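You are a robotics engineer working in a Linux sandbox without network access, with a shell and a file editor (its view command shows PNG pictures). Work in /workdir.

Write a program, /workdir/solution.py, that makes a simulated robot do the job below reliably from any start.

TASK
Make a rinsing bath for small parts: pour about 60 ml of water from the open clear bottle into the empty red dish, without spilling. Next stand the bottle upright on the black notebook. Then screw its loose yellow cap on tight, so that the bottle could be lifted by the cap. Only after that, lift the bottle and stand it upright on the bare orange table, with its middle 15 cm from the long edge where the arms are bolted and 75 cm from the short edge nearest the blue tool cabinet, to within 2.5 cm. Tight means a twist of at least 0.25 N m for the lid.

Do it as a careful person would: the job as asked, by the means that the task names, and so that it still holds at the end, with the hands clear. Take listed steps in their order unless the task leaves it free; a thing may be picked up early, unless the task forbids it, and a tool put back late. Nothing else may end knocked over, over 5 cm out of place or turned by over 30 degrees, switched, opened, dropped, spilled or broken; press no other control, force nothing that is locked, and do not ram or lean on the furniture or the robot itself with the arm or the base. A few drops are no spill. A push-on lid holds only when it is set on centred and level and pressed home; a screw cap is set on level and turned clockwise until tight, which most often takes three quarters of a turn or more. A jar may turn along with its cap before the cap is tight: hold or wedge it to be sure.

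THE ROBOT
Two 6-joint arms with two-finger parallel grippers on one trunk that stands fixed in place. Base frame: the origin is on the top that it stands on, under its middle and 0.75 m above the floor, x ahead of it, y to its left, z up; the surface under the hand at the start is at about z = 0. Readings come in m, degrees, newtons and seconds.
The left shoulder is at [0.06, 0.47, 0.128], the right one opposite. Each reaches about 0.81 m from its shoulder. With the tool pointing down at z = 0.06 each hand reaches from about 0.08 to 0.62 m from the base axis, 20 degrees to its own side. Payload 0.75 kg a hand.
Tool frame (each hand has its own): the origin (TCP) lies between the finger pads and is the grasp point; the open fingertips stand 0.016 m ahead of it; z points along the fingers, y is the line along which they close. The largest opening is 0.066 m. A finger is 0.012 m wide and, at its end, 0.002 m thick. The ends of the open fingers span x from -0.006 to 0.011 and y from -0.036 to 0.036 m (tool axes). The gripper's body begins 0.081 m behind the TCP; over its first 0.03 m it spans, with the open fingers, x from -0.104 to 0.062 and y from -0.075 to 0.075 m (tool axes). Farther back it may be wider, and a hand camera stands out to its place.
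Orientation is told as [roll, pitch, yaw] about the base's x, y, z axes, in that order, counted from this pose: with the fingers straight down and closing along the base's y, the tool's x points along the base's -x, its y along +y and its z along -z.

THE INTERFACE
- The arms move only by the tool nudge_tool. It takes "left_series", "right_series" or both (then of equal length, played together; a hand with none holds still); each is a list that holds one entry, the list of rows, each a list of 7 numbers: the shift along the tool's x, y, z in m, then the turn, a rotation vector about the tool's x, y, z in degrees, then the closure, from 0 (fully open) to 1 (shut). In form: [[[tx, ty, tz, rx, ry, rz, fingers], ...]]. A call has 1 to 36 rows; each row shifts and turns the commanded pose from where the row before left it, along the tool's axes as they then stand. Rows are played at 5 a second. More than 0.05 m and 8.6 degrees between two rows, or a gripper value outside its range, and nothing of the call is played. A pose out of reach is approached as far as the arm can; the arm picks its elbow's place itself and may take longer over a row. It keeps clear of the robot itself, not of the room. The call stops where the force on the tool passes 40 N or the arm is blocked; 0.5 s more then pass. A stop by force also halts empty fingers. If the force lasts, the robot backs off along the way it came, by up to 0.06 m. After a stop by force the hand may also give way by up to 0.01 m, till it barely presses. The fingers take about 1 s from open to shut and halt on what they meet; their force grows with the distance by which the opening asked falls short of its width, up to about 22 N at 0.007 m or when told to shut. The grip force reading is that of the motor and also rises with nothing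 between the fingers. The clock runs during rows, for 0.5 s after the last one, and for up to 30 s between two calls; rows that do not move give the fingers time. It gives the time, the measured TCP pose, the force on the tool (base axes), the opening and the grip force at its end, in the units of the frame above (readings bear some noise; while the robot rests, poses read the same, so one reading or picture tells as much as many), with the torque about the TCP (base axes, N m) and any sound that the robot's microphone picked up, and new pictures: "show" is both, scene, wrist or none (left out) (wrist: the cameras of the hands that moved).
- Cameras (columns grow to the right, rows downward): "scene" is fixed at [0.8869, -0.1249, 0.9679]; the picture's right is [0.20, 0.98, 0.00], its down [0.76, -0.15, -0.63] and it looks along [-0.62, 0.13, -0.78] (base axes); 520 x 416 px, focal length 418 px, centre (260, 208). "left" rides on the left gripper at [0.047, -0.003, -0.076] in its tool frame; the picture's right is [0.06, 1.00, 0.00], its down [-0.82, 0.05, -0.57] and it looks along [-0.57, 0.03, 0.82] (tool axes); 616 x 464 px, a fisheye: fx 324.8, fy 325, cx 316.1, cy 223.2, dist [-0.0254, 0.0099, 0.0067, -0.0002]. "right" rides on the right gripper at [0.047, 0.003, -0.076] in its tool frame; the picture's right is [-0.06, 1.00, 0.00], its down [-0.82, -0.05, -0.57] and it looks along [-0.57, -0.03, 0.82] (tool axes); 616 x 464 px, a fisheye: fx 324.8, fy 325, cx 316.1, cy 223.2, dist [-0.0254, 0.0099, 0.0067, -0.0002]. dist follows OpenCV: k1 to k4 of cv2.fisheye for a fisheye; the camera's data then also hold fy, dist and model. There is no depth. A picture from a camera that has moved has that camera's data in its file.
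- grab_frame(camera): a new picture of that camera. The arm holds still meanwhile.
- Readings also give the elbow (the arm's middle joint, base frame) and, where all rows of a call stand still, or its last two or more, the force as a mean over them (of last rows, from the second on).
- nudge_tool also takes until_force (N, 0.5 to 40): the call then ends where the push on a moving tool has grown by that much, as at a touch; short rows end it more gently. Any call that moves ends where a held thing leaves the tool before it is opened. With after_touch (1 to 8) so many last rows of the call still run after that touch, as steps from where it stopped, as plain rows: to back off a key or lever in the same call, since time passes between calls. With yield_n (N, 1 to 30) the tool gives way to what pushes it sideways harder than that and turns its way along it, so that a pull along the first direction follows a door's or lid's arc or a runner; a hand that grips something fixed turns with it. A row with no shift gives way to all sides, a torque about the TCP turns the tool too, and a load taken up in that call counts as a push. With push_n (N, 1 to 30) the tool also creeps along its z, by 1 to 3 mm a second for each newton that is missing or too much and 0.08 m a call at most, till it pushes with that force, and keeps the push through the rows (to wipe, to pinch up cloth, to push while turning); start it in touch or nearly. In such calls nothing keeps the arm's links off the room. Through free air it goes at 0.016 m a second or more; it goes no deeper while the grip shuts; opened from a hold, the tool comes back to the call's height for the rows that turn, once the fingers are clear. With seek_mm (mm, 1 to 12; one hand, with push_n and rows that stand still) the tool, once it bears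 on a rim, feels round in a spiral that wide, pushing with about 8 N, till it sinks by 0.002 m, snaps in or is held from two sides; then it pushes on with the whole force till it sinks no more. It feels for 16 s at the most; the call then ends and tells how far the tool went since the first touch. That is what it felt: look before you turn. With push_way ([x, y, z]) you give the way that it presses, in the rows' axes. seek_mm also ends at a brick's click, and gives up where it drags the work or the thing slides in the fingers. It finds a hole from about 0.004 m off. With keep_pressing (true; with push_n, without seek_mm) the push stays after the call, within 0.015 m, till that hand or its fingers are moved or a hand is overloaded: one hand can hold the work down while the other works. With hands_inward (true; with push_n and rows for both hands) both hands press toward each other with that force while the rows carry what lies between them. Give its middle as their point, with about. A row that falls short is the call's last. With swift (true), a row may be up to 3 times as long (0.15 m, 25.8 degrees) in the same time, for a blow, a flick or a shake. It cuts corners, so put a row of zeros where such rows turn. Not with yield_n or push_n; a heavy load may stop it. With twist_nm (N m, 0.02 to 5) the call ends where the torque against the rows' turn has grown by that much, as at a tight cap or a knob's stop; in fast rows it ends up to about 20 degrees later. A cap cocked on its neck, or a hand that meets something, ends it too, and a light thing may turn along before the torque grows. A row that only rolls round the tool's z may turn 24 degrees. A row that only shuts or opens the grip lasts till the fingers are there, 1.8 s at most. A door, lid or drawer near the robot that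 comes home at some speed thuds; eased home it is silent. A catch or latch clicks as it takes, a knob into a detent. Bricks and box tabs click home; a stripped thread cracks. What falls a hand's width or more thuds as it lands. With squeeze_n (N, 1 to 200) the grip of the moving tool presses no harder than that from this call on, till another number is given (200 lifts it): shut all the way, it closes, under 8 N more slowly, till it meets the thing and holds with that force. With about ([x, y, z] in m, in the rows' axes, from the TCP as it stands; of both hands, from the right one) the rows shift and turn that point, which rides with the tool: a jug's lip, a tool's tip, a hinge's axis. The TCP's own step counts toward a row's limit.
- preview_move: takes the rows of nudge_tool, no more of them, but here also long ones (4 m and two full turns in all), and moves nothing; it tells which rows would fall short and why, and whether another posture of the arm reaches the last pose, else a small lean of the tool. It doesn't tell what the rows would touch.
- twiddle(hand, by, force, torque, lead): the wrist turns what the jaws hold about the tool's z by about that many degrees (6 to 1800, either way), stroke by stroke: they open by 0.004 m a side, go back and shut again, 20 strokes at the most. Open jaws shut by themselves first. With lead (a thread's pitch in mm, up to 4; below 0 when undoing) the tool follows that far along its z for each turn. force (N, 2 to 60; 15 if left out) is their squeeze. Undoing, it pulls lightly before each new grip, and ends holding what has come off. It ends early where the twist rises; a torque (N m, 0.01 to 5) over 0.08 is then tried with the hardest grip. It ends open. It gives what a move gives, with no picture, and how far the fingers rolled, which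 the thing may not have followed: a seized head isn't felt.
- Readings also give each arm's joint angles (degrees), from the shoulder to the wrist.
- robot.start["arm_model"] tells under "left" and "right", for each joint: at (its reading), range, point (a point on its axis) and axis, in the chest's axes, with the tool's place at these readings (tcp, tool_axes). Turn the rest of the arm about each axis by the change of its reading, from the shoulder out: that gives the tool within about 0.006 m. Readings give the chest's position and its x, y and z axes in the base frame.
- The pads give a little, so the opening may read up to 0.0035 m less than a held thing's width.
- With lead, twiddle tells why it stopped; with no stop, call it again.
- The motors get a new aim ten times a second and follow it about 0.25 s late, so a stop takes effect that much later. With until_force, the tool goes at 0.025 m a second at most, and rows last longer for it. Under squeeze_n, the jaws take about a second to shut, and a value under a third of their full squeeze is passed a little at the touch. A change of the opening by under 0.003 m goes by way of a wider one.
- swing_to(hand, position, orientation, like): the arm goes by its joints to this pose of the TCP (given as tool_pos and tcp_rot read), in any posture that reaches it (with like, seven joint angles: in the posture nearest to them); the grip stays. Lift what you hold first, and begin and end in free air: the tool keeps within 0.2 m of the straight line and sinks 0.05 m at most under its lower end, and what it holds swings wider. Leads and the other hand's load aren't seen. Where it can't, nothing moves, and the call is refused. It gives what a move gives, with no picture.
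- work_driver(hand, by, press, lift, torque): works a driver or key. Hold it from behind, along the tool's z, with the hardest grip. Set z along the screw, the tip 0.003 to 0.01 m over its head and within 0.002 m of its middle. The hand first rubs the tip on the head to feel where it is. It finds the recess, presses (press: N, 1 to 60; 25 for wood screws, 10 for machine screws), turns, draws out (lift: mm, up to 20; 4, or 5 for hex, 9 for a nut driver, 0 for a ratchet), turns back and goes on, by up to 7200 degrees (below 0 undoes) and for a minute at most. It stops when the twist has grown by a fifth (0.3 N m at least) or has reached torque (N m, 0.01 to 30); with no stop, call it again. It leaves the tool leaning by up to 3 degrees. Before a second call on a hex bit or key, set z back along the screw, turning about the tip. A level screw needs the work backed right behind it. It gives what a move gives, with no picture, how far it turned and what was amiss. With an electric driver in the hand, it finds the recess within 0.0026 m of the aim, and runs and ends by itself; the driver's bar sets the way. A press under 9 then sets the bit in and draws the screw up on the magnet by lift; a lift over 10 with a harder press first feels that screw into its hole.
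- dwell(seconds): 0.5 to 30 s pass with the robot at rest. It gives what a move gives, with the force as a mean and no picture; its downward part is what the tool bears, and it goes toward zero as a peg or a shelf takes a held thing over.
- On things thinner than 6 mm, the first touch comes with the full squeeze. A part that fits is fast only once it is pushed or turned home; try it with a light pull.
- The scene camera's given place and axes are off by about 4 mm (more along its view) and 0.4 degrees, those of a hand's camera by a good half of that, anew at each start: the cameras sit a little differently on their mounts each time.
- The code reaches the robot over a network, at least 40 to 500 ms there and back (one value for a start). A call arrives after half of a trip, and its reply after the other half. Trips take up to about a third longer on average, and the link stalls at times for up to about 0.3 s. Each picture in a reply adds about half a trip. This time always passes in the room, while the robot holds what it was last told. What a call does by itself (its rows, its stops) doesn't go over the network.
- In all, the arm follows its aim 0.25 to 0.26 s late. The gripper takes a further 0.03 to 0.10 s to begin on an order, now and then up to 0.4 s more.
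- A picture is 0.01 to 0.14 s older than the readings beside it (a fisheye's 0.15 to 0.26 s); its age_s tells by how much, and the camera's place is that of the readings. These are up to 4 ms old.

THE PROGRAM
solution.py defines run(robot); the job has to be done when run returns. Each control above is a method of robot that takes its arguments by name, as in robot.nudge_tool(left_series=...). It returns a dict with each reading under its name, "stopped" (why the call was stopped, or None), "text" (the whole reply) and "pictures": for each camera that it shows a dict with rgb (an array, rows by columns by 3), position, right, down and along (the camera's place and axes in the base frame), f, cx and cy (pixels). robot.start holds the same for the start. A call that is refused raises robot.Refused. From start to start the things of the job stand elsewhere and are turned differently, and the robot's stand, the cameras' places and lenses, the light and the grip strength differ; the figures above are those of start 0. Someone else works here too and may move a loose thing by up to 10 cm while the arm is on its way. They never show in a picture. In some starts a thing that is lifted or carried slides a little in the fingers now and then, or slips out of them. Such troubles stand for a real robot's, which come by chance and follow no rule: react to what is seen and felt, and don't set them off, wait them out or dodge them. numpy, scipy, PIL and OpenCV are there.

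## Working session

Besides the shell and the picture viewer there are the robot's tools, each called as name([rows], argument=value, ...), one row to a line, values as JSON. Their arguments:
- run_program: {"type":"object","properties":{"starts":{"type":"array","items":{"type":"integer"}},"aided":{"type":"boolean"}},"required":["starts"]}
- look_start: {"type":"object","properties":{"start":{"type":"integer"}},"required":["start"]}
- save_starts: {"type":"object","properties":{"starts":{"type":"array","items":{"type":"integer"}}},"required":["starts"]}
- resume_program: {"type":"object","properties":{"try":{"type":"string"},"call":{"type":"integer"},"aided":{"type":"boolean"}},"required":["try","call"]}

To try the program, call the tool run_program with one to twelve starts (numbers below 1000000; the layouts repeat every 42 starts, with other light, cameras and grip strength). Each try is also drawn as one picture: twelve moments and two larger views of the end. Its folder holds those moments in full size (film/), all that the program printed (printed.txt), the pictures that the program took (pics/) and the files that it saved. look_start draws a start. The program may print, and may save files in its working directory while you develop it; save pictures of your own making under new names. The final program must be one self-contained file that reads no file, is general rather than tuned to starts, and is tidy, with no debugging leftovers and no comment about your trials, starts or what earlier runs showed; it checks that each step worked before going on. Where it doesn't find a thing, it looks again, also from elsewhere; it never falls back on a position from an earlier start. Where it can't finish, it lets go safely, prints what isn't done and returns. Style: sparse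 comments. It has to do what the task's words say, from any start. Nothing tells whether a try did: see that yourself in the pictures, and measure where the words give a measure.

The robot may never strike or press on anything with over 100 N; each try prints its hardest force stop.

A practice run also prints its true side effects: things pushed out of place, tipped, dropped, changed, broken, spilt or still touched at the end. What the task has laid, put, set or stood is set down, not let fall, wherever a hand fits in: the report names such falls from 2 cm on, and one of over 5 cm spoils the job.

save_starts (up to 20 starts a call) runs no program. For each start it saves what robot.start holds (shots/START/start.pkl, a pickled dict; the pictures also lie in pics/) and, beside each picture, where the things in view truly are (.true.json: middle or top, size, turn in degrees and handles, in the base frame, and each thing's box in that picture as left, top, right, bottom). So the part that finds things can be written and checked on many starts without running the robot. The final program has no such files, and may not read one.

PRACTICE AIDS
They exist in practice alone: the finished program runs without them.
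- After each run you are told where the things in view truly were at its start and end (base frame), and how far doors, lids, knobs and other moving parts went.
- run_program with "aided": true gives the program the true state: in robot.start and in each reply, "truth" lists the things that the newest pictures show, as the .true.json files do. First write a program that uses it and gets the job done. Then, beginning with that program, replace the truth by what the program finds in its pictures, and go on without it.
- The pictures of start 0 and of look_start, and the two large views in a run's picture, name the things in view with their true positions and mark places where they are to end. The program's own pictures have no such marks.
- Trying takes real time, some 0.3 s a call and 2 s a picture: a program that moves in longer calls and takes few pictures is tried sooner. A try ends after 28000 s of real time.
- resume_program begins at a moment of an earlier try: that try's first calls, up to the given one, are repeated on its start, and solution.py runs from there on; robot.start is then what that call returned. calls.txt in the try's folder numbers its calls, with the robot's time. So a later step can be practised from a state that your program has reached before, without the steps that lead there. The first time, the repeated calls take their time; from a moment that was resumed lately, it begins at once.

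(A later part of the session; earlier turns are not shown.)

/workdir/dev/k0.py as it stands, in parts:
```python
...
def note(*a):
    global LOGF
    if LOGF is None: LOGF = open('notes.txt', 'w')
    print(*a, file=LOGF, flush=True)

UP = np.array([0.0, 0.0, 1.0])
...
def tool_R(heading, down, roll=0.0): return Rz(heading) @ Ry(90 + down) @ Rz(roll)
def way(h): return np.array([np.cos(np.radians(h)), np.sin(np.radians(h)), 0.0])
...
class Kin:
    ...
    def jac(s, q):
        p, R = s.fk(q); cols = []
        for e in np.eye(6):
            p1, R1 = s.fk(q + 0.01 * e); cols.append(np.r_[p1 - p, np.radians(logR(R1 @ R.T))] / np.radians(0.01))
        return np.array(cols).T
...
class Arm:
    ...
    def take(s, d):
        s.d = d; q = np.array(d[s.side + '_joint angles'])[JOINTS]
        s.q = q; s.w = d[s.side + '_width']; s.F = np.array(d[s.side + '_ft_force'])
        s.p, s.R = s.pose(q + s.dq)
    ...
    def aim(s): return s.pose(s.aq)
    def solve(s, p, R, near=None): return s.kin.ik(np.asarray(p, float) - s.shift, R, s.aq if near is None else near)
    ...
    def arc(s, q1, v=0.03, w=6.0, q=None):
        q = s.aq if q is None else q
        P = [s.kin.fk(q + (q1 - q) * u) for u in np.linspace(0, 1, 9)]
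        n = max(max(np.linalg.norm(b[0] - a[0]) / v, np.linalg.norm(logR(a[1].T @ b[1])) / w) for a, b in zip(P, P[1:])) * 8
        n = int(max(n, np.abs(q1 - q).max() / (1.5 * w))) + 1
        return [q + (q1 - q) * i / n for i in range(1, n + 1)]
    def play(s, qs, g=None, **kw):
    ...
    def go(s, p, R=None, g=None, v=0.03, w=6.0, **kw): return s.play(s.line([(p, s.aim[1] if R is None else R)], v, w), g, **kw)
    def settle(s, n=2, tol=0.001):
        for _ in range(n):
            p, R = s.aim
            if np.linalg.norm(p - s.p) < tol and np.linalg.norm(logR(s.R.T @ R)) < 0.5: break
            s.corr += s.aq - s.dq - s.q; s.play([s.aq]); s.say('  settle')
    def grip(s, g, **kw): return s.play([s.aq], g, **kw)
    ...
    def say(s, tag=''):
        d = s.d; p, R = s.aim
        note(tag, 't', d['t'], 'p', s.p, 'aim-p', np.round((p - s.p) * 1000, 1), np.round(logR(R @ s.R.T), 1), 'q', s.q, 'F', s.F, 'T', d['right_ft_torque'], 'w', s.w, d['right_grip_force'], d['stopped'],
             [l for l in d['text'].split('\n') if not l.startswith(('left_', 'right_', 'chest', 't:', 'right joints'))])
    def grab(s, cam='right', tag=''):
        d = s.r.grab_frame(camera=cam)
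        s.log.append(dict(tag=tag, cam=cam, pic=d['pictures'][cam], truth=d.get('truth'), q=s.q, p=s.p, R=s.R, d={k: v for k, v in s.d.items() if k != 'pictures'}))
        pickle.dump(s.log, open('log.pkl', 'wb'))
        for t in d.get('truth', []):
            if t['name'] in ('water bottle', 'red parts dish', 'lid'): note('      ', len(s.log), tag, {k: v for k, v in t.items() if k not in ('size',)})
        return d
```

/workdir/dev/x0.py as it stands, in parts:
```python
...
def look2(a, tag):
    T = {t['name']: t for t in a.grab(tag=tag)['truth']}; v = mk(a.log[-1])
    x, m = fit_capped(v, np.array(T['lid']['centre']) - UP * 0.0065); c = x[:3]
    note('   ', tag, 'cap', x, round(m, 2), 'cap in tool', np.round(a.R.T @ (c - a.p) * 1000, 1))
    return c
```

```bash
cd /workdir; cat dev/v0.py dev/x0.py; cat dev/exp11.py; cat dev/exp10.py
```

```text
class View:
    """A picture with its camera's pose."""
    def __init__(s, pic, c=None, R=None):
        s.rgb = pic['rgb']; s.img = s.rgb.astype(np.float32)
        s.c = np.array(pic['position'], float) if c is None else c
        s.R = Rot.from_matrix(np.array([pic['right'], pic['down'], pic['along']], float).T).as_matrix() if R is None else R
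        s.f = np.array([pic['f'], pic.get('fy', pic['f'])], float); s.pp = np.array([pic['cx'], pic['cy']], float)
        s.k = np.array(pic['dist'], float) if pic.get('model') == 'fisheye' else None
    def bend(s, t2): return 1 + t2 * (s.k[0] + t2 * (s.k[1] + t2 * (s.k[2] + t2 * s.k[3])))
    def pix(s, X):
        if s.k is None: return X[..., :2] / np.maximum(X[..., 2:], 1e-6) * s.f + s.pp
        r = np.hypot(X[..., 0], X[..., 1]) + 1e-12; t = np.arctan2(r, X[..., 2])
        return X[..., :2] * (t * s.bend(t * t) / r)[..., None] * s.f + s.pp
    def proj(s, P): return s.pix((np.asarray(P, float) - s.c) @ s.R)
    def local(s, uv):
        m = (np.asarray(uv, float) - s.pp) / s.f
        if s.k is None:
            v = np.concatenate([m, np.ones_like(m[..., :1])], -1); return v / np.linalg.norm(v, axis=-1, keepdims=True)
        d = np.linalg.norm(m, axis=-1) + 1e-12; t = d.copy()
        for _ in range(8): t = d / s.bend(t * t)
        return np.concatenate([m * (np.sin(t) / d)[..., None], np.cos(t)[..., None]], -1)
    def ray(s, uv): return s.local(uv) @ s.R.T
    def hit(s, uv, z):
        r = s.ray(uv); return s.c + r * ((z - s.c[2]) / r[..., 2])[..., None]

def sample(img, uv):
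    uv = np.asarray(uv, np.float32)
    out = cv2.remap(img, uv.reshape(-1, uv.shape[-2], 2), None, cv2.INTER_LINEAR, borderMode=cv2.BORDER_REPLICATE)
    return out.reshape(uv.shape[:-1] + img.shape[2:])

def circle(r, z=0.0, n=120):
    a = np.linspace(0, 2 * np.pi, n, endpoint=False)
    return np.stack([r * np.cos(a), r * np.sin(a), np.full(n, z)], -1)

def outline(view, centre, profile, frame=np.eye(3), n=60):
    """Silhouette of a convex solid of revolution: offsets from its centre and outward picture normals."""
    pts = np.vstack([circle(r, z) for r, z in profile]) @ frame.T
    out = circle(1.0, n=n)[:, :2]
    return pts[np.argmax(view.proj(centre + pts) @ out.T, axis=0)], out

def across(img, uv, normal, reach, step=0.5):
    t = np.arange(-reach, reach + 1e-6, step); side = normal[:, ::-1] * [1, -1]
    line = uv[:, None] + t[None, :, None] * normal[:, None]
    return t, sum(sample(img, line + k * side[:, None]) for k in (-1, 0, 1)) / 3

def peak(t, score):
    i = np.clip(np.argmax(score, 1), 1, len(t) - 2); k = np.arange(len(score))
    a, b, c = score[k, i - 1], score[k, i], score[k, i + 1]
    ok = (b >= a) & (b >= c)
    return t[i] + (t[1] - t[0]) * np.clip(0.5 * (a - c) / np.minimum(a - 2 * b + c, -1e-9), -1, 1), b * ok

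def solve(residual, x, scale, rounds=6):
    """Robust Gauss-Newton."""
    x = np.array(x, float)
    for _ in range(rounds):
        r = residual(x)
        J = np.stack([(residual(x + 1e-5 * e) - r) / 1e-5 for e in np.eye(len(x))], 1)
        w = 1 / (1 + (r / scale) ** 2)
        x -= np.linalg.lstsq(J * np.sqrt(w)[:, None], r * np.sqrt(w), rcond=None)[0]
    return x

from scipy.ndimage import gaussian_filter1d as g1
def mk(e):
    v=View(e['pic']); d=e['d']; p=np.array(d['right_tool_pos']); R=rpy_to_R(d['right_tcp_rot'])
    cm=R.T@(v.c-p); Rm=R.T@v.R
    return View(e['pic'],e['p']+e['R']@cm,e['R']@Rm)
CAP=[(0.0157,0.0),(0.0157,0.0113),(0.0152,0.0125),(0.014,0.013)]
def yel(v):
    r,g,b=np.moveaxis(v.img+8,-1,0); return (np.minimum(r,1.2*g)-b)/(r+g+b)
def fit_cap(v,c,fixz=False):
    for reach in (12,6,3,3):
        off,out=outline(v,c,CAP); uv=v.proj(c+off)
        t,p=across(yel(v),uv,out,reach); s,st=peak(t,-g1(p,1.5,axis=1,order=1,mode='nearest')); ok=st>0.2*np.median(st)
        E=uv+s[:,None]*out
        res=lambda x:(((v.proj(x+off)-E)*out).sum(1))[ok]
        c=solve(res,c,0.7)
    return c,np.median(np.abs(res(c))),E
def fit_ring(v,c,capc,r=0.015):
    for reach in (10,6,3,3):
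        off,out=outline(v,c,[(r,0)]); uv=v.proj(c+off)
        hide=np.zeros(v.img.shape[:2],np.float32)
        if capc is not None: cv2.fillConvexPoly(hide,np.int32(v.proj(capc+outline(v,capc,CAP)[0])),1); hide=cv2.dilate(hide,np.ones((9,9)))
        y=np.minimum(v.img[...,0],v.img[...,1])-v.img[...,2]
        t,p=across(y,uv,out,reach); s,st=peak(t,g1(p,2,axis=1,mode='nearest')); E=uv+s[:,None]*out
        ok=(st>40)&(sample(hide,E[None])[0]==0)
        res=lambda x:(((v.proj(x+off)-E)*out).sum(1))[ok]
        c=solve(res,c,0.7)
    return c,np.median(np.abs(res(c))),E[ok]
def look(a, tag, ring=True):
    T = {t['name']: t for t in a.grab(tag=tag)['truth']}; v = mk(a.log[-1])
    c = fit_cap(v, np.array(T['lid']['centre']) - UP * 0.0065)[0]
    b = fit_ring(v, np.array(T['water bottle']['centre']) + UP * (0.2035 - 0.1065), c)[0] if ring else c
    note('   ', tag, 'cap-ring', np.round((c - b) * 1000, 1), 'cap in tool', np.round(a.R.T @ (c - a.p) * 1000, 1))
    return c, b
def fit_capped(v,c,gap=0.004):
    x=np.r_[c,gap]
    for reach in (12,6,3,3):
        off,out=outline(v,x[:3],CAP+[(0.0157,-x[3])]); low=(off[:,2]<0)*1.0; g0=x[3]; uv=v.proj(x[:3]+off)
        t,p=across(yel(v),uv,out,reach); s,st=peak(t,-g1(p,1.5,axis=1,order=1,mode='nearest')); ok=st>0.2*np.median(st)
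        E=uv+s[:,None]*out
        res=lambda x:(((v.proj(x[:3]+off-np.outer(low,UP)*(x[3]-g0))-E)*out).sum(1))[ok]
        x=solve(res,x,0.7)
    return x,np.median(np.abs(res(x)))
def look2(a, tag):
    T = {t['name']: t for t in a.grab(tag=tag)['truth']}; v = mk(a.log[-1])
    x, m = fit_capped(v, np.array(T['lid']['centre']) - UP * 0.0065); c = x[:3]
    note('   ', tag, 'cap', x, round(m, 2), 'cap in tool', np.round(a.R.T @ (c - a.p) * 1000, 1))
    return c

def run(robot):
    a = Arm(robot, [0, 0.25, -0.79, -0.24, 2.7, -0.96], [0.0059, -0.0012, -0.0018]); a.say('start'); p0 = a.p.copy()
    def turn(step, n, **kw):
        a.take(robot.nudge_tool(right_series=[[[0, 0, 0, 0, 0, step, 1]] * n], **kw)); note('drift', np.round((a.p - p0) * 1000, 1), kw); a.say('turn'); a.grab(tag='turn')
    turn(0, 5, push_n=15, keep_pressing=True)
    turn(7, 10, push_n=15, keep_pressing=True)
    turn(0, 8, push_n=30, keep_pressing=True)
    for tw in (0.15, 0.2, 0.25, 0.3, 0.35):
        turn(3, 12, push_n=30, twist_nm=tw, keep_pressing=True)
        if a.p[2] < p0[2] - 0.009: break
        a.take(robot.dwell(seconds=1)); a.say('dwell')
    a.take(robot.nudge_tool(right_series=[[[0, 0, 0, 0, 0, 0, 0.25]]])); a.say('open'); look2(a, 'end')

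KP = np.array([100, 200, 400, 30, 60, 10.4])
def run(robot):
    a = Arm(robot, [0, 0.25, -0.79, -0.24, 2.7, -0.96], [0.0059, -0.0012, -0.0018]); a.say('start'); a.g = 0.25
    AX = np.array([-0.0008, -0.0014, 0.0155])
    q = a.solve(a.p + UP * 0.012, tool_R(180, 90), np.r_[a.aq[:5], -150]); q[5] = -155
    a.play(a.arc(q, w=8)); a.settle(2)
    for k in range(5):
        c = look2(a, 'centre'); e = c - a.p - a.R @ AX
        if np.linalg.norm(e[:2]) < 0.0005 and abs(e[2]) < 0.001: break
        q = a.solve(a.aim[0] + e * (0.8 if k else 1), a.aim[1]); qb = a.solve(a.aim[0] + e + UP * 0.012 + way(110) * 0.004, a.aim[1])
        a.play([qb, qb, (qb + q) / 2, q]); a.say('moved')
    a.grip(1); a.say('shut'); z0 = a.p[2]; c0 = a.corr.copy(); p0 = a.p.copy()
    push = np.degrees(a.kin.jac(a.q)[2] * -1 / KP); note('push', push)
    def press(P):
        a.corr = c0 + push * P; a.play([a.aq] * 2); note('drift', np.round((a.p - p0) * 1000, 1)); a.say(f'press {P}')
    def turn(d):
        q = a.aq.copy(); q[5] += d; a.play(a.arc(q, w=2), twist_nm=0.3); note('drift', np.round((a.p - p0) * 1000, 1)); a.say('turn'); a.grab(tag='turn')
    for P in (10, 20, 26): press(P)
    for k in range(12):
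        turn(25 if k < 3 else 12)
        if a.p[2] < z0 - 0.009 or a.d['stopped']: break
    a.dwell(1); a.say('dwell')
    a.grip(0.25); a.say('open'); look2(a, 'end')
```

```bash
cd /workdir; cat > dev/reach.py <<'E'
import json,numpy as np,pickle,glob
out=[]
for s in range(42):
    T={}
    for f in glob.glob(f'shots/{s}/**/*.true.json',recursive=True):
        d=json.load(open(f))
        for t in (d if isinstance(d,list) else d.get('things',d.get('truth',[]))): T[t['name']]=t
    if s==0: print(list(T))
    n=[t for k,t in T.items() if 'notebook' in k]
    if not n: print(s,'none'); continue
    n=n[0]; c=np.array(n['centre'][:2]); a=np.radians(n.get('yaw',0)); R=np.array([[np.cos(a),-np.sin(a)],[np.sin(a),np.cos(a)]])
    h=np.array(n['size'][:2])/2-0.03
    P=[c+R@(h*[i,j]) for i in np.linspace(-1,1,9) for j in np.linspace(-1,1,9)]
    d=[np.linalg.norm(p-[0.06,0.47]) for p in P]; i=np.argmin(d)
    dish=T.get('red parts dish',{}).get('centre'); b=T.get('water bottle',{}).get('centre')
    print(s,c,n.get('yaw'),'best',P[i].round(3),round(d[i],3),'dish',dish,'bottle',b,T.get('lid',{}).get('centre'))
    out.append(d[i])
print(np.sort(out).round(3))
E
python dev/reach.py
```

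```text
['water bottle', 'red parts dish', 'notebook', 'table front strip', 'front port wheel', 'mouse cord', 'mouse scroll wheel', 'rear port wheel', 'lid', 'pendant reverse key', 'pliers', 'computer mouse', 'small cutting mat', 'pendant power knob', 'pendant spin key', 'deck screw']
0 [ 0.454 -0.299] 166.0 best [ 0.443 -0.251] 0.816 dish [0.252, -0.325, 0.023] bottle [0.052, -0.217, 0.107] [0.08, -0.3, 0.007]
1 [ 0.308 -0.24 ] 180.0 best [ 0.286 -0.196] 0.703 dish [0.252, -0.379, 0.023] bottle [0.051, -0.126, 0.107] None
2 [ 0.399 -0.361] 7.0 best [ 0.371 -0.32 ] 0.849 dish [0.23, -0.308, 0.023] bottle [0.059, -0.169, 0.107] [0.08, -0.25, 0.007]
3 [ 0.409 -0.338] 121.0 best [ 0.435 -0.296] 0.853 dish [0.23, -0.357, 0.023] bottle [0.1, -0.127, 0.107] [0.08, -0.3, 0.007]
4 [ 0.388 -0.263] 11.0 best [ 0.358 -0.224] 0.755 dish [0.246, -0.307, 0.023] bottle [0.105, -0.22, 0.107] [0.08, -0.3, 0.007]
5 [ 0.461 -0.253] -130.0 best [ 0.442 -0.207] 0.778 dish [0.274, -0.418, 0.023] bottle [0.119, -0.184, 0.107] None
6 [ 0.469 -0.394] 23.0 best [ 0.431 -0.362] 0.911 dish [0.23, -0.357, 0.023] bottle [0.117, -0.117, 0.107] [0.08, -0.3, 0.007]
7 [ 0.46  -0.406] -50.0 best [ 0.479 -0.36 ] 0.93 dish [0.26, -0.427, 0.023] bottle [0.083, -0.105, 0.107] None
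8 [ 0.399 -0.236] -62.0 best [ 0.418 -0.201] 0.76 dish [0.23, -0.357, 0.023] bottle [0.109, -0.211, 0.107] [0.08, -0.3, 0.007]
9 [ 0.424 -0.33 ] -43.0 best [ 0.438 -0.282] 0.842 dish [0.23, -0.358, 0.023] bottle [0.128, -0.079, 0.107] [0.08, -0.3, 0.007]
10 [ 0.407 -0.276] 133.0 best [ 0.424 -0.23 ] 0.788 dish [0.23, -0.357, 0.023] bottle [0.138, -0.098, 0.107] None
11 [ 0.433 -0.254] 60.0 best [ 0.406 -0.213] 0.765 dish [0.23, -0.358, 0.023] bottle [0.128, -0.075, 0.107] [0.08, -0.3, 0.007]
12 [ 0.471 -0.307] -108.0 best [ 0.436 -0.272] 0.832 dish [0.298, -0.404, 0.023] bottle [0.118, -0.082, 0.107] [0.08, -0.3, 0.007]
13 [ 0.45  -0.377] -131.0 best [ 0.432 -0.331] 0.883 dish [0.264, -0.432, 0.023] bottle [0.01, -0.17, 0.107] [0.08, -0.3, 0.007]
14 [ 0.354 -0.34 ] 43.0 best [ 0.34  -0.292] 0.812 dish [0.18, -0.307, 0.023] bottle [0.016, -0.162, 0.107] [0.03, -0.25, 0.007]
15 [ 0.434 -0.368] 43.0 best [ 0.42 -0.32] 0.869 dish [0.23, -0.358, 0.023] bottle [0.056, -0.183, 0.107] [0.08, -0.3, 0.007]
16 [ 0.483 -0.304] 147.0 best [ 0.488 -0.255] 0.842 dish [0.23, -0.357, 0.023] bottle [0.112, -0.069, 0.107] [0.08, -0.3, 0.007]
17 [ 0.447 -0.344] -97.0 best [ 0.406 -0.316] 0.859 dish [0.23, -0.358, 0.023] bottle [0.137, -0.12, 0.107] None
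18 [ 0.38  -0.338] 59.0 best [ 0.354 -0.296] 0.82 dish [0.18, -0.308, 0.023] bottle [0.048, -0.128, 0.107] None
19 [ 0.408 -0.241] 69.0 best [ 0.375 -0.204] 0.744 dish [0.237, -0.363, 0.023] bottle [0.03, -0.136, 0.107] [0.08, -0.25, 0.007]
20 [ 0.341 -0.371] -105.0 best [ 0.304 -0.338] 0.844 dish [0.18, -0.308, 0.023] bottle [0.041, -0.103, 0.107] [0.03, -0.25, 0.007]
21 [ 0.465 -0.299] 76.0 best [ 0.428 -0.267] 0.823 dish [0.262, -0.302, 0.023] bottle [0.128, -0.108, 0.107] [0.08, -0.3, 0.007]
22 [ 0.398 -0.226] 29.0 best [ 0.396 -0.177] 0.729 dish [0.18, -0.308, 0.023] bottle [0.088, -0.109, 0.107] [0.03, -0.25, 0.007]
23 [ 0.38 -0.31] -143.0 best [ 0.371 -0.261] 0.795 dish [0.209, -0.242, 0.023] bottle [0.079, -0.112, 0.107] None
24 [ 0.415 -0.378] -48.0 best [ 0.433 -0.332] 0.884 dish [0.23, -0.358, 0.023] bottle [0.045, -0.136, 0.107] [0.08, -0.3, 0.007]
25 [ 0.374 -0.276] -164.0 best [ 0.34 -0.24] 0.763 dish [0.18, -0.308, 0.023] bottle [0.058, -0.171, 0.107] None
26 [ 0.418 -0.374] 91.0 best [ 0.374 -0.352] 0.88 dish [0.23, -0.358, 0.023] bottle [0.107, -0.104, 0.107] [0.08, -0.3, 0.007]
27 [ 0.408 -0.284] 69.0 best [ 0.375 -0.247] 0.783 dish [0.23, -0.357, 0.023] bottle [0.032, -0.217, 0.107] [0.08, -0.3, 0.007]
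28 [ 0.385 -0.196] -149.0 best [ 0.382 -0.147] 0.696 dish [0.18, -0.308, 0.023] bottle [0.003, -0.165, 0.107] None
29 [ 0.403 -0.275] -74.0 best [ 0.355 -0.265] 0.792 dish [0.23, -0.358, 0.023] bottle [0.057, -0.117, 0.107] [0.08, -0.3, 0.007]
30 [ 0.481 -0.341] -93.0 best [ 0.438 -0.316] 0.872 dish [0.307, -0.329, 0.023] bottle [0.096, -0.1, 0.107] None
31 [ 0.48  -0.343] 150.0 best [ 0.483 -0.294] 0.873 dish [0.23, -0.358, 0.023] bottle [0.075, -0.12, 0.107] [0.08, -0.3, 0.007]
32 [ 0.419 -0.362] -85.0 best [ 0.373 -0.343] 0.872 dish [0.18, -0.307, 0.023] bottle [0.072, -0.136, 0.107] None
33 [ 0.467 -0.273] -59.0 best [ 0.484 -0.237] 0.824 dish [0.281, -0.278, 0.023] bottle [0.138, -0.159, 0.107] [0.08, -0.3, 0.007]
34 [ 0.413 -0.283] -130.0 best [ 0.394 -0.237] 0.782 dish [0.245, -0.39, 0.023] bottle [0.106, -0.176, 0.107] [0.08, -0.3, 0.007]
35 [ 0.48  -0.272] 99.0 best [ 0.433 -0.257] 0.817 dish [0.23, -0.358, 0.023] bottle [0.129, -0.097, 0.107] [0.08, -0.3, 0.007]
36 [ 0.406 -0.2  ] 163.0 best [ 0.397 -0.151] 0.707 dish [0.23, -0.308, 0.023] bottle [0.138, -0.124, 0.107] [0.08, -0.25, 0.007]
37 [ 0.466 -0.318] -149.0 best [ 0.463 -0.269] 0.841 dish [0.259, -0.261, 0.023] bottle [0.04, -0.223, 0.107] [0.08, -0.3, 0.007]
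38 [ 0.433 -0.386] 93.0 best [ 0.388 -0.366] 0.898 dish [0.23, -0.358, 0.023] bottle [0.031, -0.188, 0.107] None
39 [ 0.471 -0.398] -27.0 best [ 0.471 -0.349] 0.916 dish [0.23, -0.358, 0.023] bottle [0.067, -0.1, 0.107] [0.08, -0.3, 0.007]
40 [ 0.345 -0.232] -26.0 best [ 0.344 -0.183] 0.712 dish [0.18, -0.307, 0.023] bottle [0.023, -0.128, 0.107] None
41 [ 0.416 -0.258] -42.0 best [ 0.429 -0.21 ] 0.774 dish [0.199, -0.325, 0.023] bottle [0.027, -0.15, 0.107] [0.03, -0.25, 0.007]
[0.696 0.703 0.707 0.712 0.729 0.744 0.755 0.76  0.763 0.765 0.774 0.778
 0.782 0.783 0.788 0.792 0.795 0.812 0.816 0.817 0.82  0.823 0.824 0.832
 0.841 0.842 0.842 0.844 0.849 0.853 0.859 0.869 0.872 0.872 0.873 0.88
 0.883 0.884 0.898 0.911 0.916 0.93 ]
```

```bash
cd /workdir; cat dev/notes.sh; dev/notes.sh runs/015_start0 230 | head -70; dev/notes.sh runs/016_start0 260 | head -70
```

```text
#!/bin/bash
grep -v "red parts dish" $1/notes.txt | sed "s/'name': //; s/, 'foot_top_z'.*\]//; s/'centre': //; s/  */ /g; s/None \[\]//" | awk '/^ [0-9]+ .*\{/{ if ($1==last) {sub(/^[^{]*/,""); printf "%s", $0} else {printf "\n%s", $0}; last=$1; next} {printf "\n%s", $0; last=""}' | cut -c1-${2:-230}

start t 377.7 p [ 0.4559 -0.3134 0.2422] aim-p [0. 0. 0.] [0. 0. 0.] q [ 21.9 13. 70.4 0.5 95.5 160.9] F [-1. -0.1 -1.4] T [-0.11, 0.31, 0.03] w 0.0489 0.1 
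 settle t 388.9 p [ 0.4573 -0.3131 0.2512] aim-p [-1.4 -0.3 3. ] [ 0.1 -0.1 -0.1] q [ 22. 12.9 68.8 0.2 96.3 -154.2] F [-1.6 -0.1 -8. ] T [0.01, -0.36, -0.04] w 0.0489 0.0 
 settle t 390.0 p [ 0.4565 -0.3134 0.2522] aim-p [-0.6 0.1 2. ] [ 0.2 -0.3 -0.1] q [ 22. 12.9 68.6 0.2 96.7 -154.2] F [-0.4 -1.7 -7.4] T [0.04, -0.39, -0.02] w 0.0489 0.0 
 1 centre {'water bottle', [0.458, -0.312, 0.125], 'yaw': -67.0, 'tilt': 0}{'lid', [0.458, -0.311, 0.23], 'yaw': 41.0, 'tilt': 0}
 centre cap [ 0.4562 -0.3107 0.224 0.0078] 0.28 cap in tool [-0.2 -2.8 28.3]
moved t 392.6 p [ 0.4574 -0.3099 0.2436] aim-p [-1. -2.2 -2.2] [ 0. 0.1 -0.2] q [ 22.4 12.8 70.4 0.2 94.6 -153.9] F [15.7 7. 7.6] T [-0.22, 0.32, -0.01] w 0.0489 0.0 
 2 centre {'water bottle', [0.458, -0.312, 0.125], 'yaw': -67.0, 'tilt': 0}{'lid', [0.458, -0.311, 0.23], 'yaw': 41.0, 'tilt': 0}
 centre cap [ 0.4566 -0.3109 0.225 0.0065] 0.18 cap in tool [-0.7 1. 18.7]
moved t 395.2 p [ 0.4574 -0.3123 0.2387] aim-p [-1. -1.7 0.2] [ 0.1 -0.2 -0.3] q [ 22.1 12.7 71.5 0.2 93.9 -154.3] F [17.1 8.3 7.9] T [-0.2, 0.34, -0.05] w 0.0489 0.0 
 3 centre {'water bottle', [0.458, -0.312, 0.125], 'yaw': -67.0, 'tilt': 0}{'lid', [0.458, -0.311, 0.23], 'yaw': 41.0, 'tilt': 0}
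 centre cap [ 0.4566 -0.3105 0.2241 0.0057] 0.18 cap in tool [-0.8 -1.8 14.6]
shut t 397.5 p [ 0.4572 -0.3131 0.2389] aim-p [-0.8 -0.9 0. ] [ 0.1 -0.2 -0.2] q [ 22. 12.6 71.6 0.2 93.9 -154.3] F [12.7 5.4 3.5] T [-0.24, 0.29, -0.05] w 0.0304 21.8 
push [-0. 0.1228 0.0437 -0.0014 0.0063 -0. ]
drift [-0.1 -0.1 0.2]
press 10 t 398.9 p [ 0.4571 -0.3132 0.2391] aim-p [-0.7 -0.8 -0.2] [ 0.1 -0.1 -0.2] q [ 22. 12.5 71.7 0.2 93.8 -154.3] F [15.1 7.3 14.5] T [-0.23, 0.3, -0.05] w 0.0304 22.2 
drift [-0.5 0.2 -0.3]
press 20 t 400.3 p [ 0.4567 -0.313 0.2386] aim-p [-0.3 -1. 0.3] [ 0. -0.3 -0.2] q [ 22. 12.5 71.8 0.3 93.8 -154.3] F [ 3.8 2.6 14.1] T [0.01, -0.28, -0.06] w 0.0304 22.2 
drift [-0.9 -0. -0.6]
press 26 t 401.7 p [ 0.4563 -0.3132 0.2383] aim-p [ 0.1 -0.9 0.6] [ 0. -0.3 -0.2] q [ 22. 12.4 72. 0.3 93.7 -154.3] F [11.3 6.9 27.5] T [-0.2, 0.41, -0.03] w 0.0304 21.9 
drift [-1.2 0.3 -0.4]
turn t 405.4 p [ 0.456 -0.3129 0.2385] aim-p [ 0.4 -1.1 0.4] [-0.1 -0.2 -0.8] q [ 22. 12.3 72.1 0.4 93.6 -129.8] F [-2.4 -0.6 14.9] T [0.22, -0.07, 0.11] w 0.0304 21.9 
 4 turn {'water bottle', [0.457, -0.312, 0.125], 'yaw': -67.0, 'tilt': 0}{'lid', [0.456, -0.312, 0.23], 'yaw': 17.0, 'tilt': 0}
drift [-1.5 0.1 -1.3]
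turn t 409.7 p [ 0.4557 -0.313 0.2375] aim-p [ 0.7 -1. 1.3] [ 0.1 -0.6 -0.9] q [ 22. 12.5 72. 0.4 93.9 -104.9] F [ 9.1 3.4 25.3] T [-0.13, 0.4, 0.09] w 0.0304 22.1 
 5 turn {'water bottle', [0.456, -0.312, 0.125], 'yaw': -68.0, 'tilt': 0}{'lid', [0.456, -0.312, 0.23], 'yaw': -8.0, 'tilt': 0}
drift [-1.2 -0.5 -1.9]
turn t 414.0 p [ 0.456 -0.3137 0.237 ] aim-p [ 0.4 -0.3 1.9] [ 0.1 -0.6 -0.8] q [ 21.9 12.5 72.1 0.4 93.8 -79.9] F [ 0.8 1.3 17.4] T [0.07, 0.09, 0.05] w 0.0304 22.0 
 6 turn {'water bottle', [0.456, -0.313, 0.125], 'yaw': -68.0, 'tilt': 0}{'lid', [0.456, -0.312, 0.229], 'yaw': -33.0, 'tilt': 0}
drift [-1.2 -0.5 -1.9]
turn t 417.1 p [ 0.456 -0.3137 0.237 ] aim-p [ 0.4 -0.3 1.9] [ 0.1 -0.6 -0.7] q [ 21.9 12.5 72.1 0.4 93.8 -67.8] F [ 6.3 1.9 21.8] T [0.02, 0.05, 0.05] w 0.0304 22.0 
 7 turn {'water bottle', [0.456, -0.313, 0.125], 'yaw': -69.0, 'tilt': 0}{'lid', [0.456, -0.313, 0.229], 'yaw': -45.0, 'tilt': 0}
drift [-1.5 -0.6 -2.4]
turn t 420.3 p [ 0.4557 -0.3138 0.2365] aim-p [ 0.6 -0.2 2.4] [ 0.1 -0.7 -1.6] q [ 21.9 12.5 72.2 0.4 93.8 -56.7] F [-1.2 -1.1 15.9] T [0.08, -0.1, 0.23] w 0.0305 21.7 
 8 turn {'water bottle', [0.456, -0.313, 0.125], 'yaw': -71.0, 'tilt': 0}{'lid', [0.456, -0.313, 0.229], 'yaw': -56.0, 'tilt': 0}
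drift [-1.8 -0.8 -2.4]
turn t 423.4 p [ 0.4554 -0.3139 0.2365] aim-p [ 1. -0.1 2.4] [ 0.1 -0.8 -1.5] q [ 21.9 12.5 72.2 0.4 93.9 -44.6] F [ 1.1 0.2 16.8] T [0.13, -0.19, 0.21] w 0.0305 21.9 
 9 turn {'water bottle', [0.456, -0.313, 0.125], 'yaw': -83.0, 'tilt': 0}{'lid', [0.456, -0.313, 0.229], 'yaw': -68.0, 'tilt': 0}
drift [-2.4 -1. -2.4]
turn t 426.5 p [ 0.4548 -0.3142 0.2365] aim-p [1.6 0.2 2.4] [ 0.2 -1. -1.6] q [ 21.9 12.5 72.2 0.4 94.1 -32.7] F [-0.2 -0.4 17.9] T [-0.22, 0.12, 0.21] w 0.0304 21.8 
 10 turn {'water bottle', [0.455, -0.313, 0.125], 'yaw': -94.0, 'tilt': 0}{'lid', [0.455, -0.313, 0.229], 'yaw': -79.0, 'tilt': 0}
drift [-2.4 -0.6 -3.1]
turn t 429.6 p [ 0.4548 -0.3137 0.2358] aim-p [ 1.6 -0.3 3.1] [ 0.3 -1. -1.5] q [ 22. 12.6 72.2 0.3 94.1 -20.6] F [-9.3 -3.9 9.3] T [0.18, -0.36, 0.21] w 0.0301 22.2 
 11 turn {'water bottle', [0.455, -0.313, 0.125], 'yaw': -103.0, 'tilt': 0}{'lid', [0.455, -0.313, 0.229], 'yaw': -88.0, 'tilt': 0}
drift [-2. -0.4 -2.8]
turn t 432.6 p [ 0.4552 -0.3136 0.2361] aim-p [ 1.2 -0.4 2.8] [ 0.3 -1. -1.7] q [22. 12.7 72. 0.3 94.2 -8.8] F [ 0.8 0.8 18.1] T [-0.22, 0.38, 0.22] w 0.0301 22.0 
 12 turn {'water bottle', [0.455, -0.313, 0.125], 'yaw': -114.0, 'tilt': 0}{'lid', [0.455, -0.313, 0.229], 'yaw': -99.0, 'tilt': 0}
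drift [-2. -0.4 -3.3]
turn t 435.7 p [ 0.4553 -0.3136 0.2356] aim-p [ 1.1 -0.4 3.3] [ 0.3 -1. -1.4] q [22. 12.7 72.1 0.3 94.1 3.5] F [ 7.1 2.5 22.8] T [-0.23, 0.47, 0.24] w 0.0301 22.1 
 13 turn {'water bottle', [0.455, -0.313, 0.125], 'yaw': -126.0, 'tilt': 0}{'lid', [0.455, -0.313, 0.229], 'yaw': -111.0, 'tilt': 0}
drift [-2. -1.2 -3.8]
turn t 438.9 p [ 0.4553 -0.3144 0.2351] aim-p [1.1 0.3 3.8] [ 0.4 -1.1 -1.9] q [21.9 12.7 72.2 0.3 94.1 14.9] F [10.2 3.5 25.2] T [-0.26, 0.48, 0.21] w 0.0301 21.8 
 14 turn {'water bottle', [0.455, -0.313, 0.125], 'yaw': -137.0, 'tilt': 0}{'lid', [0.455, -0.313, 0.229], 'yaw': -122.0, 'tilt': 0}
drift [-2.1 -0.5 -3.1]
turn t 442.0 p [ 0.4551 -0.3136 0.2358] aim-p [ 1.3 -0.4 3.1] [ 0.3 -0.9 -1.6] q [22. 12.6 72.2 0.3 94. 27.3] F [ 0.3 0.5 17.4] T [-0.15, 0.35, 0.22] w 0.0301 22.6 
 15 turn {'water bottle', [0.455, -0.313, 0.125], 'yaw': -149.0, 'tilt': 0}{'lid', [0.455, -0.312, 0.229], 'yaw': -134.0, 'tilt': 0}
dwell t 444.6 p [ 0.4549 -0.3137 0.2353] aim-p [ 1.5 -0.3 3.6] [ 0.3 -1. -1. ] q [22. 12.6 72.3 0.3 94. 27.9] F [-0.6 1.1 17.1] T [-0.17, 0.34, 0.05] w 0.0301 22.1 
open t 446.8 p [ 0.4548 -0.3137 0.2358] aim-p [ 1.6 -0.3 3.1] [ 0.3 -1. -0.9] q [22. 12.6 72.2 0.3 94.1 28. ] F [-4.5 -2.6 -3.8] T [0.13, -0.07, 0.04] w 0.0487 0.0 
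 16 end {'water bottle', [0.455, -0.313, 0.125], 'yaw': -149.0, 'tilt': 0}{'lid', [0.455, -0.313, 0.229], 'yaw': -135.0, 'tilt': 0}
 end cap [ 0.4554 -0.3152 0.2217 0.0056] 0.17 cap in tool [-1. -1.3 14.1]

start t 397.5 p [ 0.4572 -0.3131 0.2389] aim-p [0. 0. 0.] [0. 0. 0.] q [ 22. 12.6 71.6 0.2 93.9 -154.3] F [13.1 5.8 3.3] T [-0.2, 0.25, -0.04] w 0.0304 21.7 
drift [-0.6 -0.3 -0.2] {'push_n': 15, 'keep_pressing': True}
turn t 399.5 p [ 0.4566 -0.3134 0.2387] aim-p [0.6 0.3 0.2] [-1.1 2.7 -0. ] q [ 22. 10.3 74.9 0.2 90. -154.3] F [11.1 5.2 19.4] T [-0.36, 0.49, -0.05] w 0.0304 21.7 
 1 turn {'water bottle', [0.457, -0.312, 0.125], 'yaw': -67.0, 'tilt': 0}{'lid', [0.457, -0.312, 0.23], 'yaw': 42.0, 'tilt': 0}
drift [-0.6 -0.2 -4.7] {'push_n': 15, 'keep_pressing': True}
turn t 403.2 p [ 0.4566 -0.3134 0.2342] aim-p [0.6 0.2 4.7] [-3.2 2.4 69.6] q [ 22. 9.5 76.9 0.2 87.8 -84.7] F [ 9.9 4.8 25.8] T [-0.27, 0.51, 0.09] w 0.0304 22.0 
 2 turn {'water bottle', [0.458, -0.312, 0.125], 'yaw': -67.0, 'tilt': 0}{'lid', [0.457, -0.312, 0.229], 'yaw': -23.0, 'tilt': 0}
drift [ 1. 0.4 -20.8] {'push_n': 30, 'keep_pressing': True}
turn t 406.5 p [ 0.4582 -0.3127 0.2181] aim-p [-1. -0.4 20.8] [-4.1 3. 70.1] q [ 22. 9. 80.7 0.2 83.5 -84.2] F [ 5.3 2.2 31.5] T [-0.39, 0.86, -0.06] w 0.0281 22.3 
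 3 turn {'water bottle', [0.458, -0.312, 0.124], 'yaw': -67.0, 'tilt': 0}{'lid', [0.459, -0.311, 0.228], 'yaw': -21.0, 'tilt': 0}
drift [ 2.6 -0.1 -22.1] {'push_n': 30, 'twist_nm': 0.15, 'keep_pressing': True}
turn t 411.1 p [ 0.4598 -0.3133 0.2168] aim-p [-2.6 0.1 22.1] [-8.4 4.5 84.5] q [ 21.9 6.5 84.6 0.1 78.1 -69.7] F [-3.3 -1.2 7.7] T [-0.02, 0.69, 0.01] w 0.0299 21.8 stopped in row 6 (right hand): the force on the tool passed its limit at 40 N (the readings ar
 4 turn {'water bottle', [0.461, -0.31, 0.125], 'yaw': -70.0, 'tilt': 1}{'lid', [0.46, -0.31, 0.229], 'yaw': -46.0, 'tilt': 1}
open t 413.3 p [ 0.4606 -0.3125 0.2185] aim-p [-3.4 -0.6 20.4] [-8.9 4.9 84.2] q [ 22. 6.3 84.6 0. 77.7 -69.9] F [3. 0.5 7.7] T [-0.06, 0.41, -0.02] w 0.0492 0.0 None ['stops so far: 1, the hardest at 40 N']
 5 end {'water bottle', [0.462, -0.311, 0.125], 'yaw': -69.0, 'tilt': 0}{'lid', [0.462, -0.311, 0.229], 'yaw': -46.0, 'tilt': 0}
 end cap [ 0.4628 -0.3098 0.2243 0.0081] 0.4 cap in tool [-2.9 -3.1 -5.2]
```

```bash
cd /workdir; tail -n +250 runs/015_start0/calls.txt | cut -c1-150; cat runs/015_start0/printed.txt | head; ls runs/015_start0 runs/015_start0/pics | head -60
```

```text
250 390.5 s grab_frame
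251 392.6 s nudge_tool
252 393.2 s grab_frame
253 395.2 s nudge_tool
254 395.7 s grab_frame
255 397.5 s nudge_tool
256 398.9 s nudge_tool
257 400.3 s nudge_tool
258 401.7 s nudge_tool
259 405.4 s nudge_tool
260 405.9 s grab_frame
261 409.7 s nudge_tool
262 410.1 s grab_frame
263 414.0 s nudge_tool
264 414.5 s grab_frame
265 417.1 s nudge_tool
266 417.6 s grab_frame
267 420.3 s nudge_tool
268 420.8 s grab_frame
269 423.4 s nudge_tool
270 423.9 s grab_frame
271 426.5 s nudge_tool
272 427.0 s grab_frame
273 429.6 s nudge_tool
274 430.0 s grab_frame
275 432.6 s nudge_tool
276 433.1 s grab_frame
277 435.7 s nudge_tool
278 436.2 s grab_frame
279 438.9 s nudge_tool
280 439.4 s grab_frame
281 442.0 s nudge_tool
282 442.4 s grab_frame
283 444.6 s dwell
284 446.8 s nudge_tool
285 447.3 s grab_frame
runs/015_start0:
calls.pkl
calls.txt
film
film.png
log.pkl
notes.txt
pics
printed.txt
solution.py

runs/015_start0/pics:
293_right.json
293_right.png
295_right.json
295_right.png
297_right.json
297_right.png
303_right.json
303_right.png
306_right.json
306_right.png
308_right.json
308_right.png
310_right.json
310_right.png
312_right.json
312_right.png
314_right.json
314_right.png
316_right.json
316_right.png
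318_right.json
318_right.png
321_right.json
321_right.png
323_right.json
323_right.png
325_right.json
325_right.png
327_right.json
327_right.png
330_right.json
330_right.png
```

```bash
cd /workdir; cat > dev/exp12.py <<'E'

def run(robot):
    a = Arm(robot, [0, 0.25, -0.79, -0.24, 2.7, -0.96], [0.0059, -0.0012, -0.0018]); a.say('start'); p0 = a.p.copy()
    def turn(step, n, **kw):
        a.take(robot.nudge_tool(right_series=[[[0, 0, 0, 0, 0, step, 1]] * n], **kw)); note('drift', np.round((a.p - p0) * 1000, 1), step, n, kw); a.say('turn'); a.grab(tag='turn')
    turn(4, 5, twist_nm=0.15)
    turn(4, 5, twist_nm=0.2)
    turn(6, 5, twist_nm=0.25)
    turn(12, 3, twist_nm=0.3)
    turn(24, 3, twist_nm=0.4)
    turn(3, 3)
    turn(3, 3)
E
cat dev/k0.py dev/v0.py dev/x0.py dev/exp12.py > solution.py
```

```text
(no output)
```

resume_program(try="runs/015_start0", call=270, aided=true)

```text
start 0: the program ran to its end; ended at 443 s after 14 calls; force stops 0; side effects: water/cap is still touched; picture: runs/017_start0/film.png
truly, at the start (base frame, m): water bottle middle [0.052, -0.217, 0.107], turned 144.0 degrees; red parts dish middle [0.252, -0.325, 0.023], turned -112.0 degrees; notebook middle [0.454, -0.299, 0.013], turned 166.0 degrees; table front strip top [0.04, 0.15, 0.0], turned -90.0 degrees; front port wheel middle [0.455, 0.376, 0.144], turned to -0.0 degrees (shut 0.0, open 360.0); mouse cord middle [0.387, 0.45, 0.006]; mouse scroll wheel middle [0.365, 0.244, 0.025], turned to 0.0 degrees (shut 0.0, open 360.0); rear port wheel middle [0.404, -0.09, 0.178], turned to -0.0 degrees (shut 0.0, open 360.0); lid middle [0.08, -0.3, 0.007], turned -90.0 degrees; pendant reverse key middle [0.306, 0.741, 0.033], slid to -0.0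 (shut 0.0, open 0.002); pliers middle [0.29, -0.678, 0.008], turned -10.0 degrees; computer mouse middle [0.357, 0.213, 0.019], turned -106.0 degrees; small cutting mat middle [0.49, -0.276, 0.005], turned -89.0 degrees; pendant power knob middle [0.258, 0.764, 0.037], turned to 0.0 degrees (shut 0.0, open 90.0); pendant spin key middle [0.302, 0.77, 0.033], slid to -0.0 (shut 0.0, open 0.002); deck screw middle [0.609, 0.173, 0.347], turned -90.0 degrees
truly, at the end (base frame, m): water bottle middle [0.455, -0.312, 0.125], turned 87.0 degrees; red parts dish middle [0.252, -0.325, 0.023], turned -112.0 degrees; notebook middle [0.454, -0.301, 0.012], turned 165.0 degrees; table front strip top [0.04, 0.15, 0.0], turned -90.0 degrees; lid middle [0.455, -0.312, 0.229], turned 102.0 degrees; rear port wheel middle [0.404, -0.09, 0.178], turned to -0.0 degrees (shut 0.0, open 360.0); small cutting mat middle [0.49, -0.276, 0.005], turned -89.0 degrees; large cutting mat middle [0.625, -0.259, 0.002], turned -89.0 degrees; red wire spool middle [0.617, -0.097, 0.046], turned -90.0 degrees; deck screw middle [0.61, -0.012, 0.347], turned -90.0 degrees; short cross screwdriver middle [0.696, -0.527, 0.017], turned -2.0 degrees; medium flat screwdriver middle [0.71, -0.557, 0.017], turned -2.0 degrees; computer mouse middle [0.357, 0.213, 0.019], turned -106.0 degrees; red stop button middle [0.648, 0.003, 0.422], slid to 0.0 (shut 0.0, open 0.006)
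truly, parts that move: front port wheel turns from 0 (shut) to 360 (open) degrees: -0 at the start, -0 to -0 on the way, -0 at the end; mouse scroll wheel turns from 0 (shut) to 360 (open) degrees: 0 at the start, 0 to 0 on the way, 0 at the end; rear port wheel turns from 0 (shut) to 360 (open) degrees: -0 at the start, -0 to -0 on the way, -0 at the end; pendant reverse key slides from 0 (shut) to 2 (open) mm: -0 at the start, -0 to -0 on the way, -0 at the end; pendant power knob turns from 0 (shut) to 90 (open) degrees: 0 at the start, 0 to 0 on the way, 0 at the end; pendant spin key slides from 0 (shut) to 2 (open) mm: -0 at the start, -0 to -0 on the way, -0 at the end; red stop button slides from 0 (shut) to 6 (open) mm: 0 at the start, 0 to 0 on the way, 0 at the end; drill chuck turns from 0 (shut) to 360 (open) degrees: -0 at the start, -0 to -0 on the way, -0 at the end
```

```bash
cd /workdir; dev/notes.sh runs/017_start0 400
```

```text
start t 423.9 p [ 0.4554 -0.3139 0.2365] aim-p [0. 0. 0.] [0. 0. 0.] q [ 21.9 12.5 72.2 0.4 93.9 -44.4] F [ 2. 0.2 16.8] T [0.14, -0.21, 0.15] w 0.0303 21.7 None ['taken']
drift [-0.7 -0.7 -0.2] 4 5 {'twist_nm': 0.15}
turn t 426.6 p [ 0.4547 -0.3146 0.2363] aim-p [0.7 0.7 0.2] [ 0.6 -0.2 19.8] q [ 21.9 12.6 72.1 0.3 94.3 -24.6] F [-7.1 -3.9 10.7] T [0.1, -0.08, 0.18] w 0.0302 22.1 
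 1 turn {'water bottle', [0.455, -0.313, 0.125], 'yaw': -102.0, 'tilt': 0}{'lid', [0.455, -0.313, 0.229], 'yaw': -87.0, 'tilt': 0}
drift [-0. 0.4 -0.2] 4 5 {'twist_nm': 0.2}
turn t 429.3 p [ 0.4554 -0.3135 0.2363] aim-p [ 0. -0.4 0.2] [ 0.7 0.1 39.9] q [22. 12.6 72.1 0.3 94. -4.4] F [10.7 3.9 25.8] T [-0.26, 0.46, 0.23] w 0.03 22.3 
 2 turn {'water bottle', [0.455, -0.313, 0.125], 'yaw': -119.0, 'tilt': 0}{'lid', [0.455, -0.313, 0.229], 'yaw': -104.0, 'tilt': 0}
drift [-1.1 0.4 -0.7] 6 5 {'twist_nm': 0.25}
turn t 432.8 p [ 0.4544 -0.3136 0.2358] aim-p [ 1.1 -0.4 0.7] [ 1.3 -0.1 69.8] q [22. 12.6 72.2 0.4 94.2 25.5] F [-8.9 -3.2 10. ] T [0.24, -0.08, 0.16] w 0.0302 21.6 
 3 turn {'water bottle', [0.454, -0.312, 0.125], 'yaw': -148.0, 'tilt': 0}{'lid', [0.455, -0.312, 0.229], 'yaw': -133.0, 'tilt': 0}
drift [-0.7 0.9 -1.5] 12 3 {'twist_nm': 0.3}
turn t 435.0 p [ 0.4547 -0.313 0.2351] aim-p [ 0.7 -0.9 1.5] [ 1.8 0. 105.7] q [22. 12.7 72.2 0.5 94.1 61.4] F [-2. -0.8 14.2] T [0.16, 0.12, 0.18] w 0.0302 21.9 
 4 turn {'water bottle', [0.455, -0.312, 0.125], 'yaw': 177.0, 'tilt': 0}{'lid', [0.455, -0.312, 0.229], 'yaw': -169.0, 'tilt': 0}
drift [-0.6 1.3 -0.9] 24 3 {'twist_nm': 0.4}
turn t 437.4 p [ 0.4549 -0.3126 0.2356] aim-p [ 0.6 -1.3 0.9] [ 2.9 0.3 177.3] q [ 22. 12.7 72.1 0.6 94.1 133. ] F [-0.1 1. 16.8] T [0.09, 0.23, 0.16] w 0.0302 21.9 
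 5 turn {'water bottle', [0.455, -0.311, 0.125], 'yaw': 105.0, 'tilt': 0}{'lid', [0.455, -0.311, 0.229], 'yaw': 120.0, 'tilt': 0}
drift [-0.7 0.9 -1.5] 3 3 {}
turn t 439.7 p [ 0.4547 -0.313 0.2351] aim-p [ 0.7 -0.9 1.5] [ -2.9 -0.5 -173. ] q [ 22. 12.7 72.2 0.5 94.1 142.7] F [-3.4 -1.3 13. ] T [0.21, 0.05, 0.21] w 0.0302 21.6 
 6 turn {'water bottle', [0.455, -0.312, 0.125], 'yaw': 96.0, 'tilt': 0}{'lid', [0.455, -0.312, 0.229], 'yaw': 111.0, 'tilt': 0}
drift [-0.6 0.6 -1.5] 3 3 {}
turn t 442.0 p [ 0.4549 -0.3134 0.2351] aim-p [ 0.6 -0.6 1.5] [ -2.7 -0.7 -164.1] q [ 22. 12.7 72.2 0.4 94.1 151.6] F [-3.7 -1.7 12.7] T [0.22, 0.07, 0.24] w 0.0302 21.8 
 7 turn {'water bottle', [0.455, -0.312, 0.125], 'yaw': 87.0, 'tilt': 0}{'lid', [0.455, -0.312, 0.229], 'yaw': 102.0, 'tilt': 0}
```

```bash
cd /workdir; cat > dev/exp13.py <<'E'

KP = np.array([100, 200, 400, 30, 60, 10.4])
def run(robot):
    a = Arm(robot, [0, 0.25, -0.79, -0.24, 2.7, -0.96], [0.0059, -0.0012, -0.0018]); a.say('start'); a.g = 0.25
    AX = np.array([-0.0008, -0.0014, 0.0155 + 0.016])
    q = a.solve(a.p + UP * 0.022, tool_R(180, 90), np.r_[a.aq[:5], -150]); q[5] = -155
    a.play(a.arc(q, w=8)); a.settle(2)
    for k in range(5):
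        c = look2(a, 'centre'); e = c - a.p - a.R @ AX
        if np.linalg.norm(e[:2]) < 0.0006 and abs(e[2]) < 0.001: break
        q = a.solve(a.aim[0] + e * (0.8 if k else 1), a.aim[1]); qb = a.solve(a.aim[0] + e + UP * 0.012 + way(110) * 0.004, a.aim[1])
        a.play([qb, qb, (qb + q) / 2, q]); a.say('moved')
    a.grip(0.65); a.say('shut'); a.grab(tag='shut')
    a.go(a.aim[0] - UP * 0.004, v=0.002); a.say('down'); a.grab(tag='down')
    z0 = a.p[2]; c0 = a.corr.copy(); p0 = a.p.copy()
    push = np.degrees(a.kin.jac(a.q)[2] * -1 / KP); note('push', push)
    def press(P):
        a.corr = c0 + push * P; a.play([a.aq] * 2); note('drift', np.round((a.p - p0) * 1000, 1)); a.say(f'press {P}')
    def turn(d):
        q = a.aq.copy(); q[5] += d; a.play(a.arc(q, w=3)); note('drift', np.round((a.p - p0) * 1000, 1)); a.say('turn'); a.grab(tag='turn')
    for P in (12, 20, 26, 32, 38, 44):
        press(P)
        if a.d['stopped']: break
        turn(15)
        if a.d['stopped']: break
        turn(15)
        if a.p[2] < z0 - 0.009 or a.d['stopped']: break
    a.corr = c0; a.go(a.aim[0] + UP * 0.02); a.grip(0.25); a.say('open'); look2(a, 'end')
E
cat dev/k0.py dev/v0.py dev/x0.py dev/exp13.py > solution.py
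```

```text
(no output)
```

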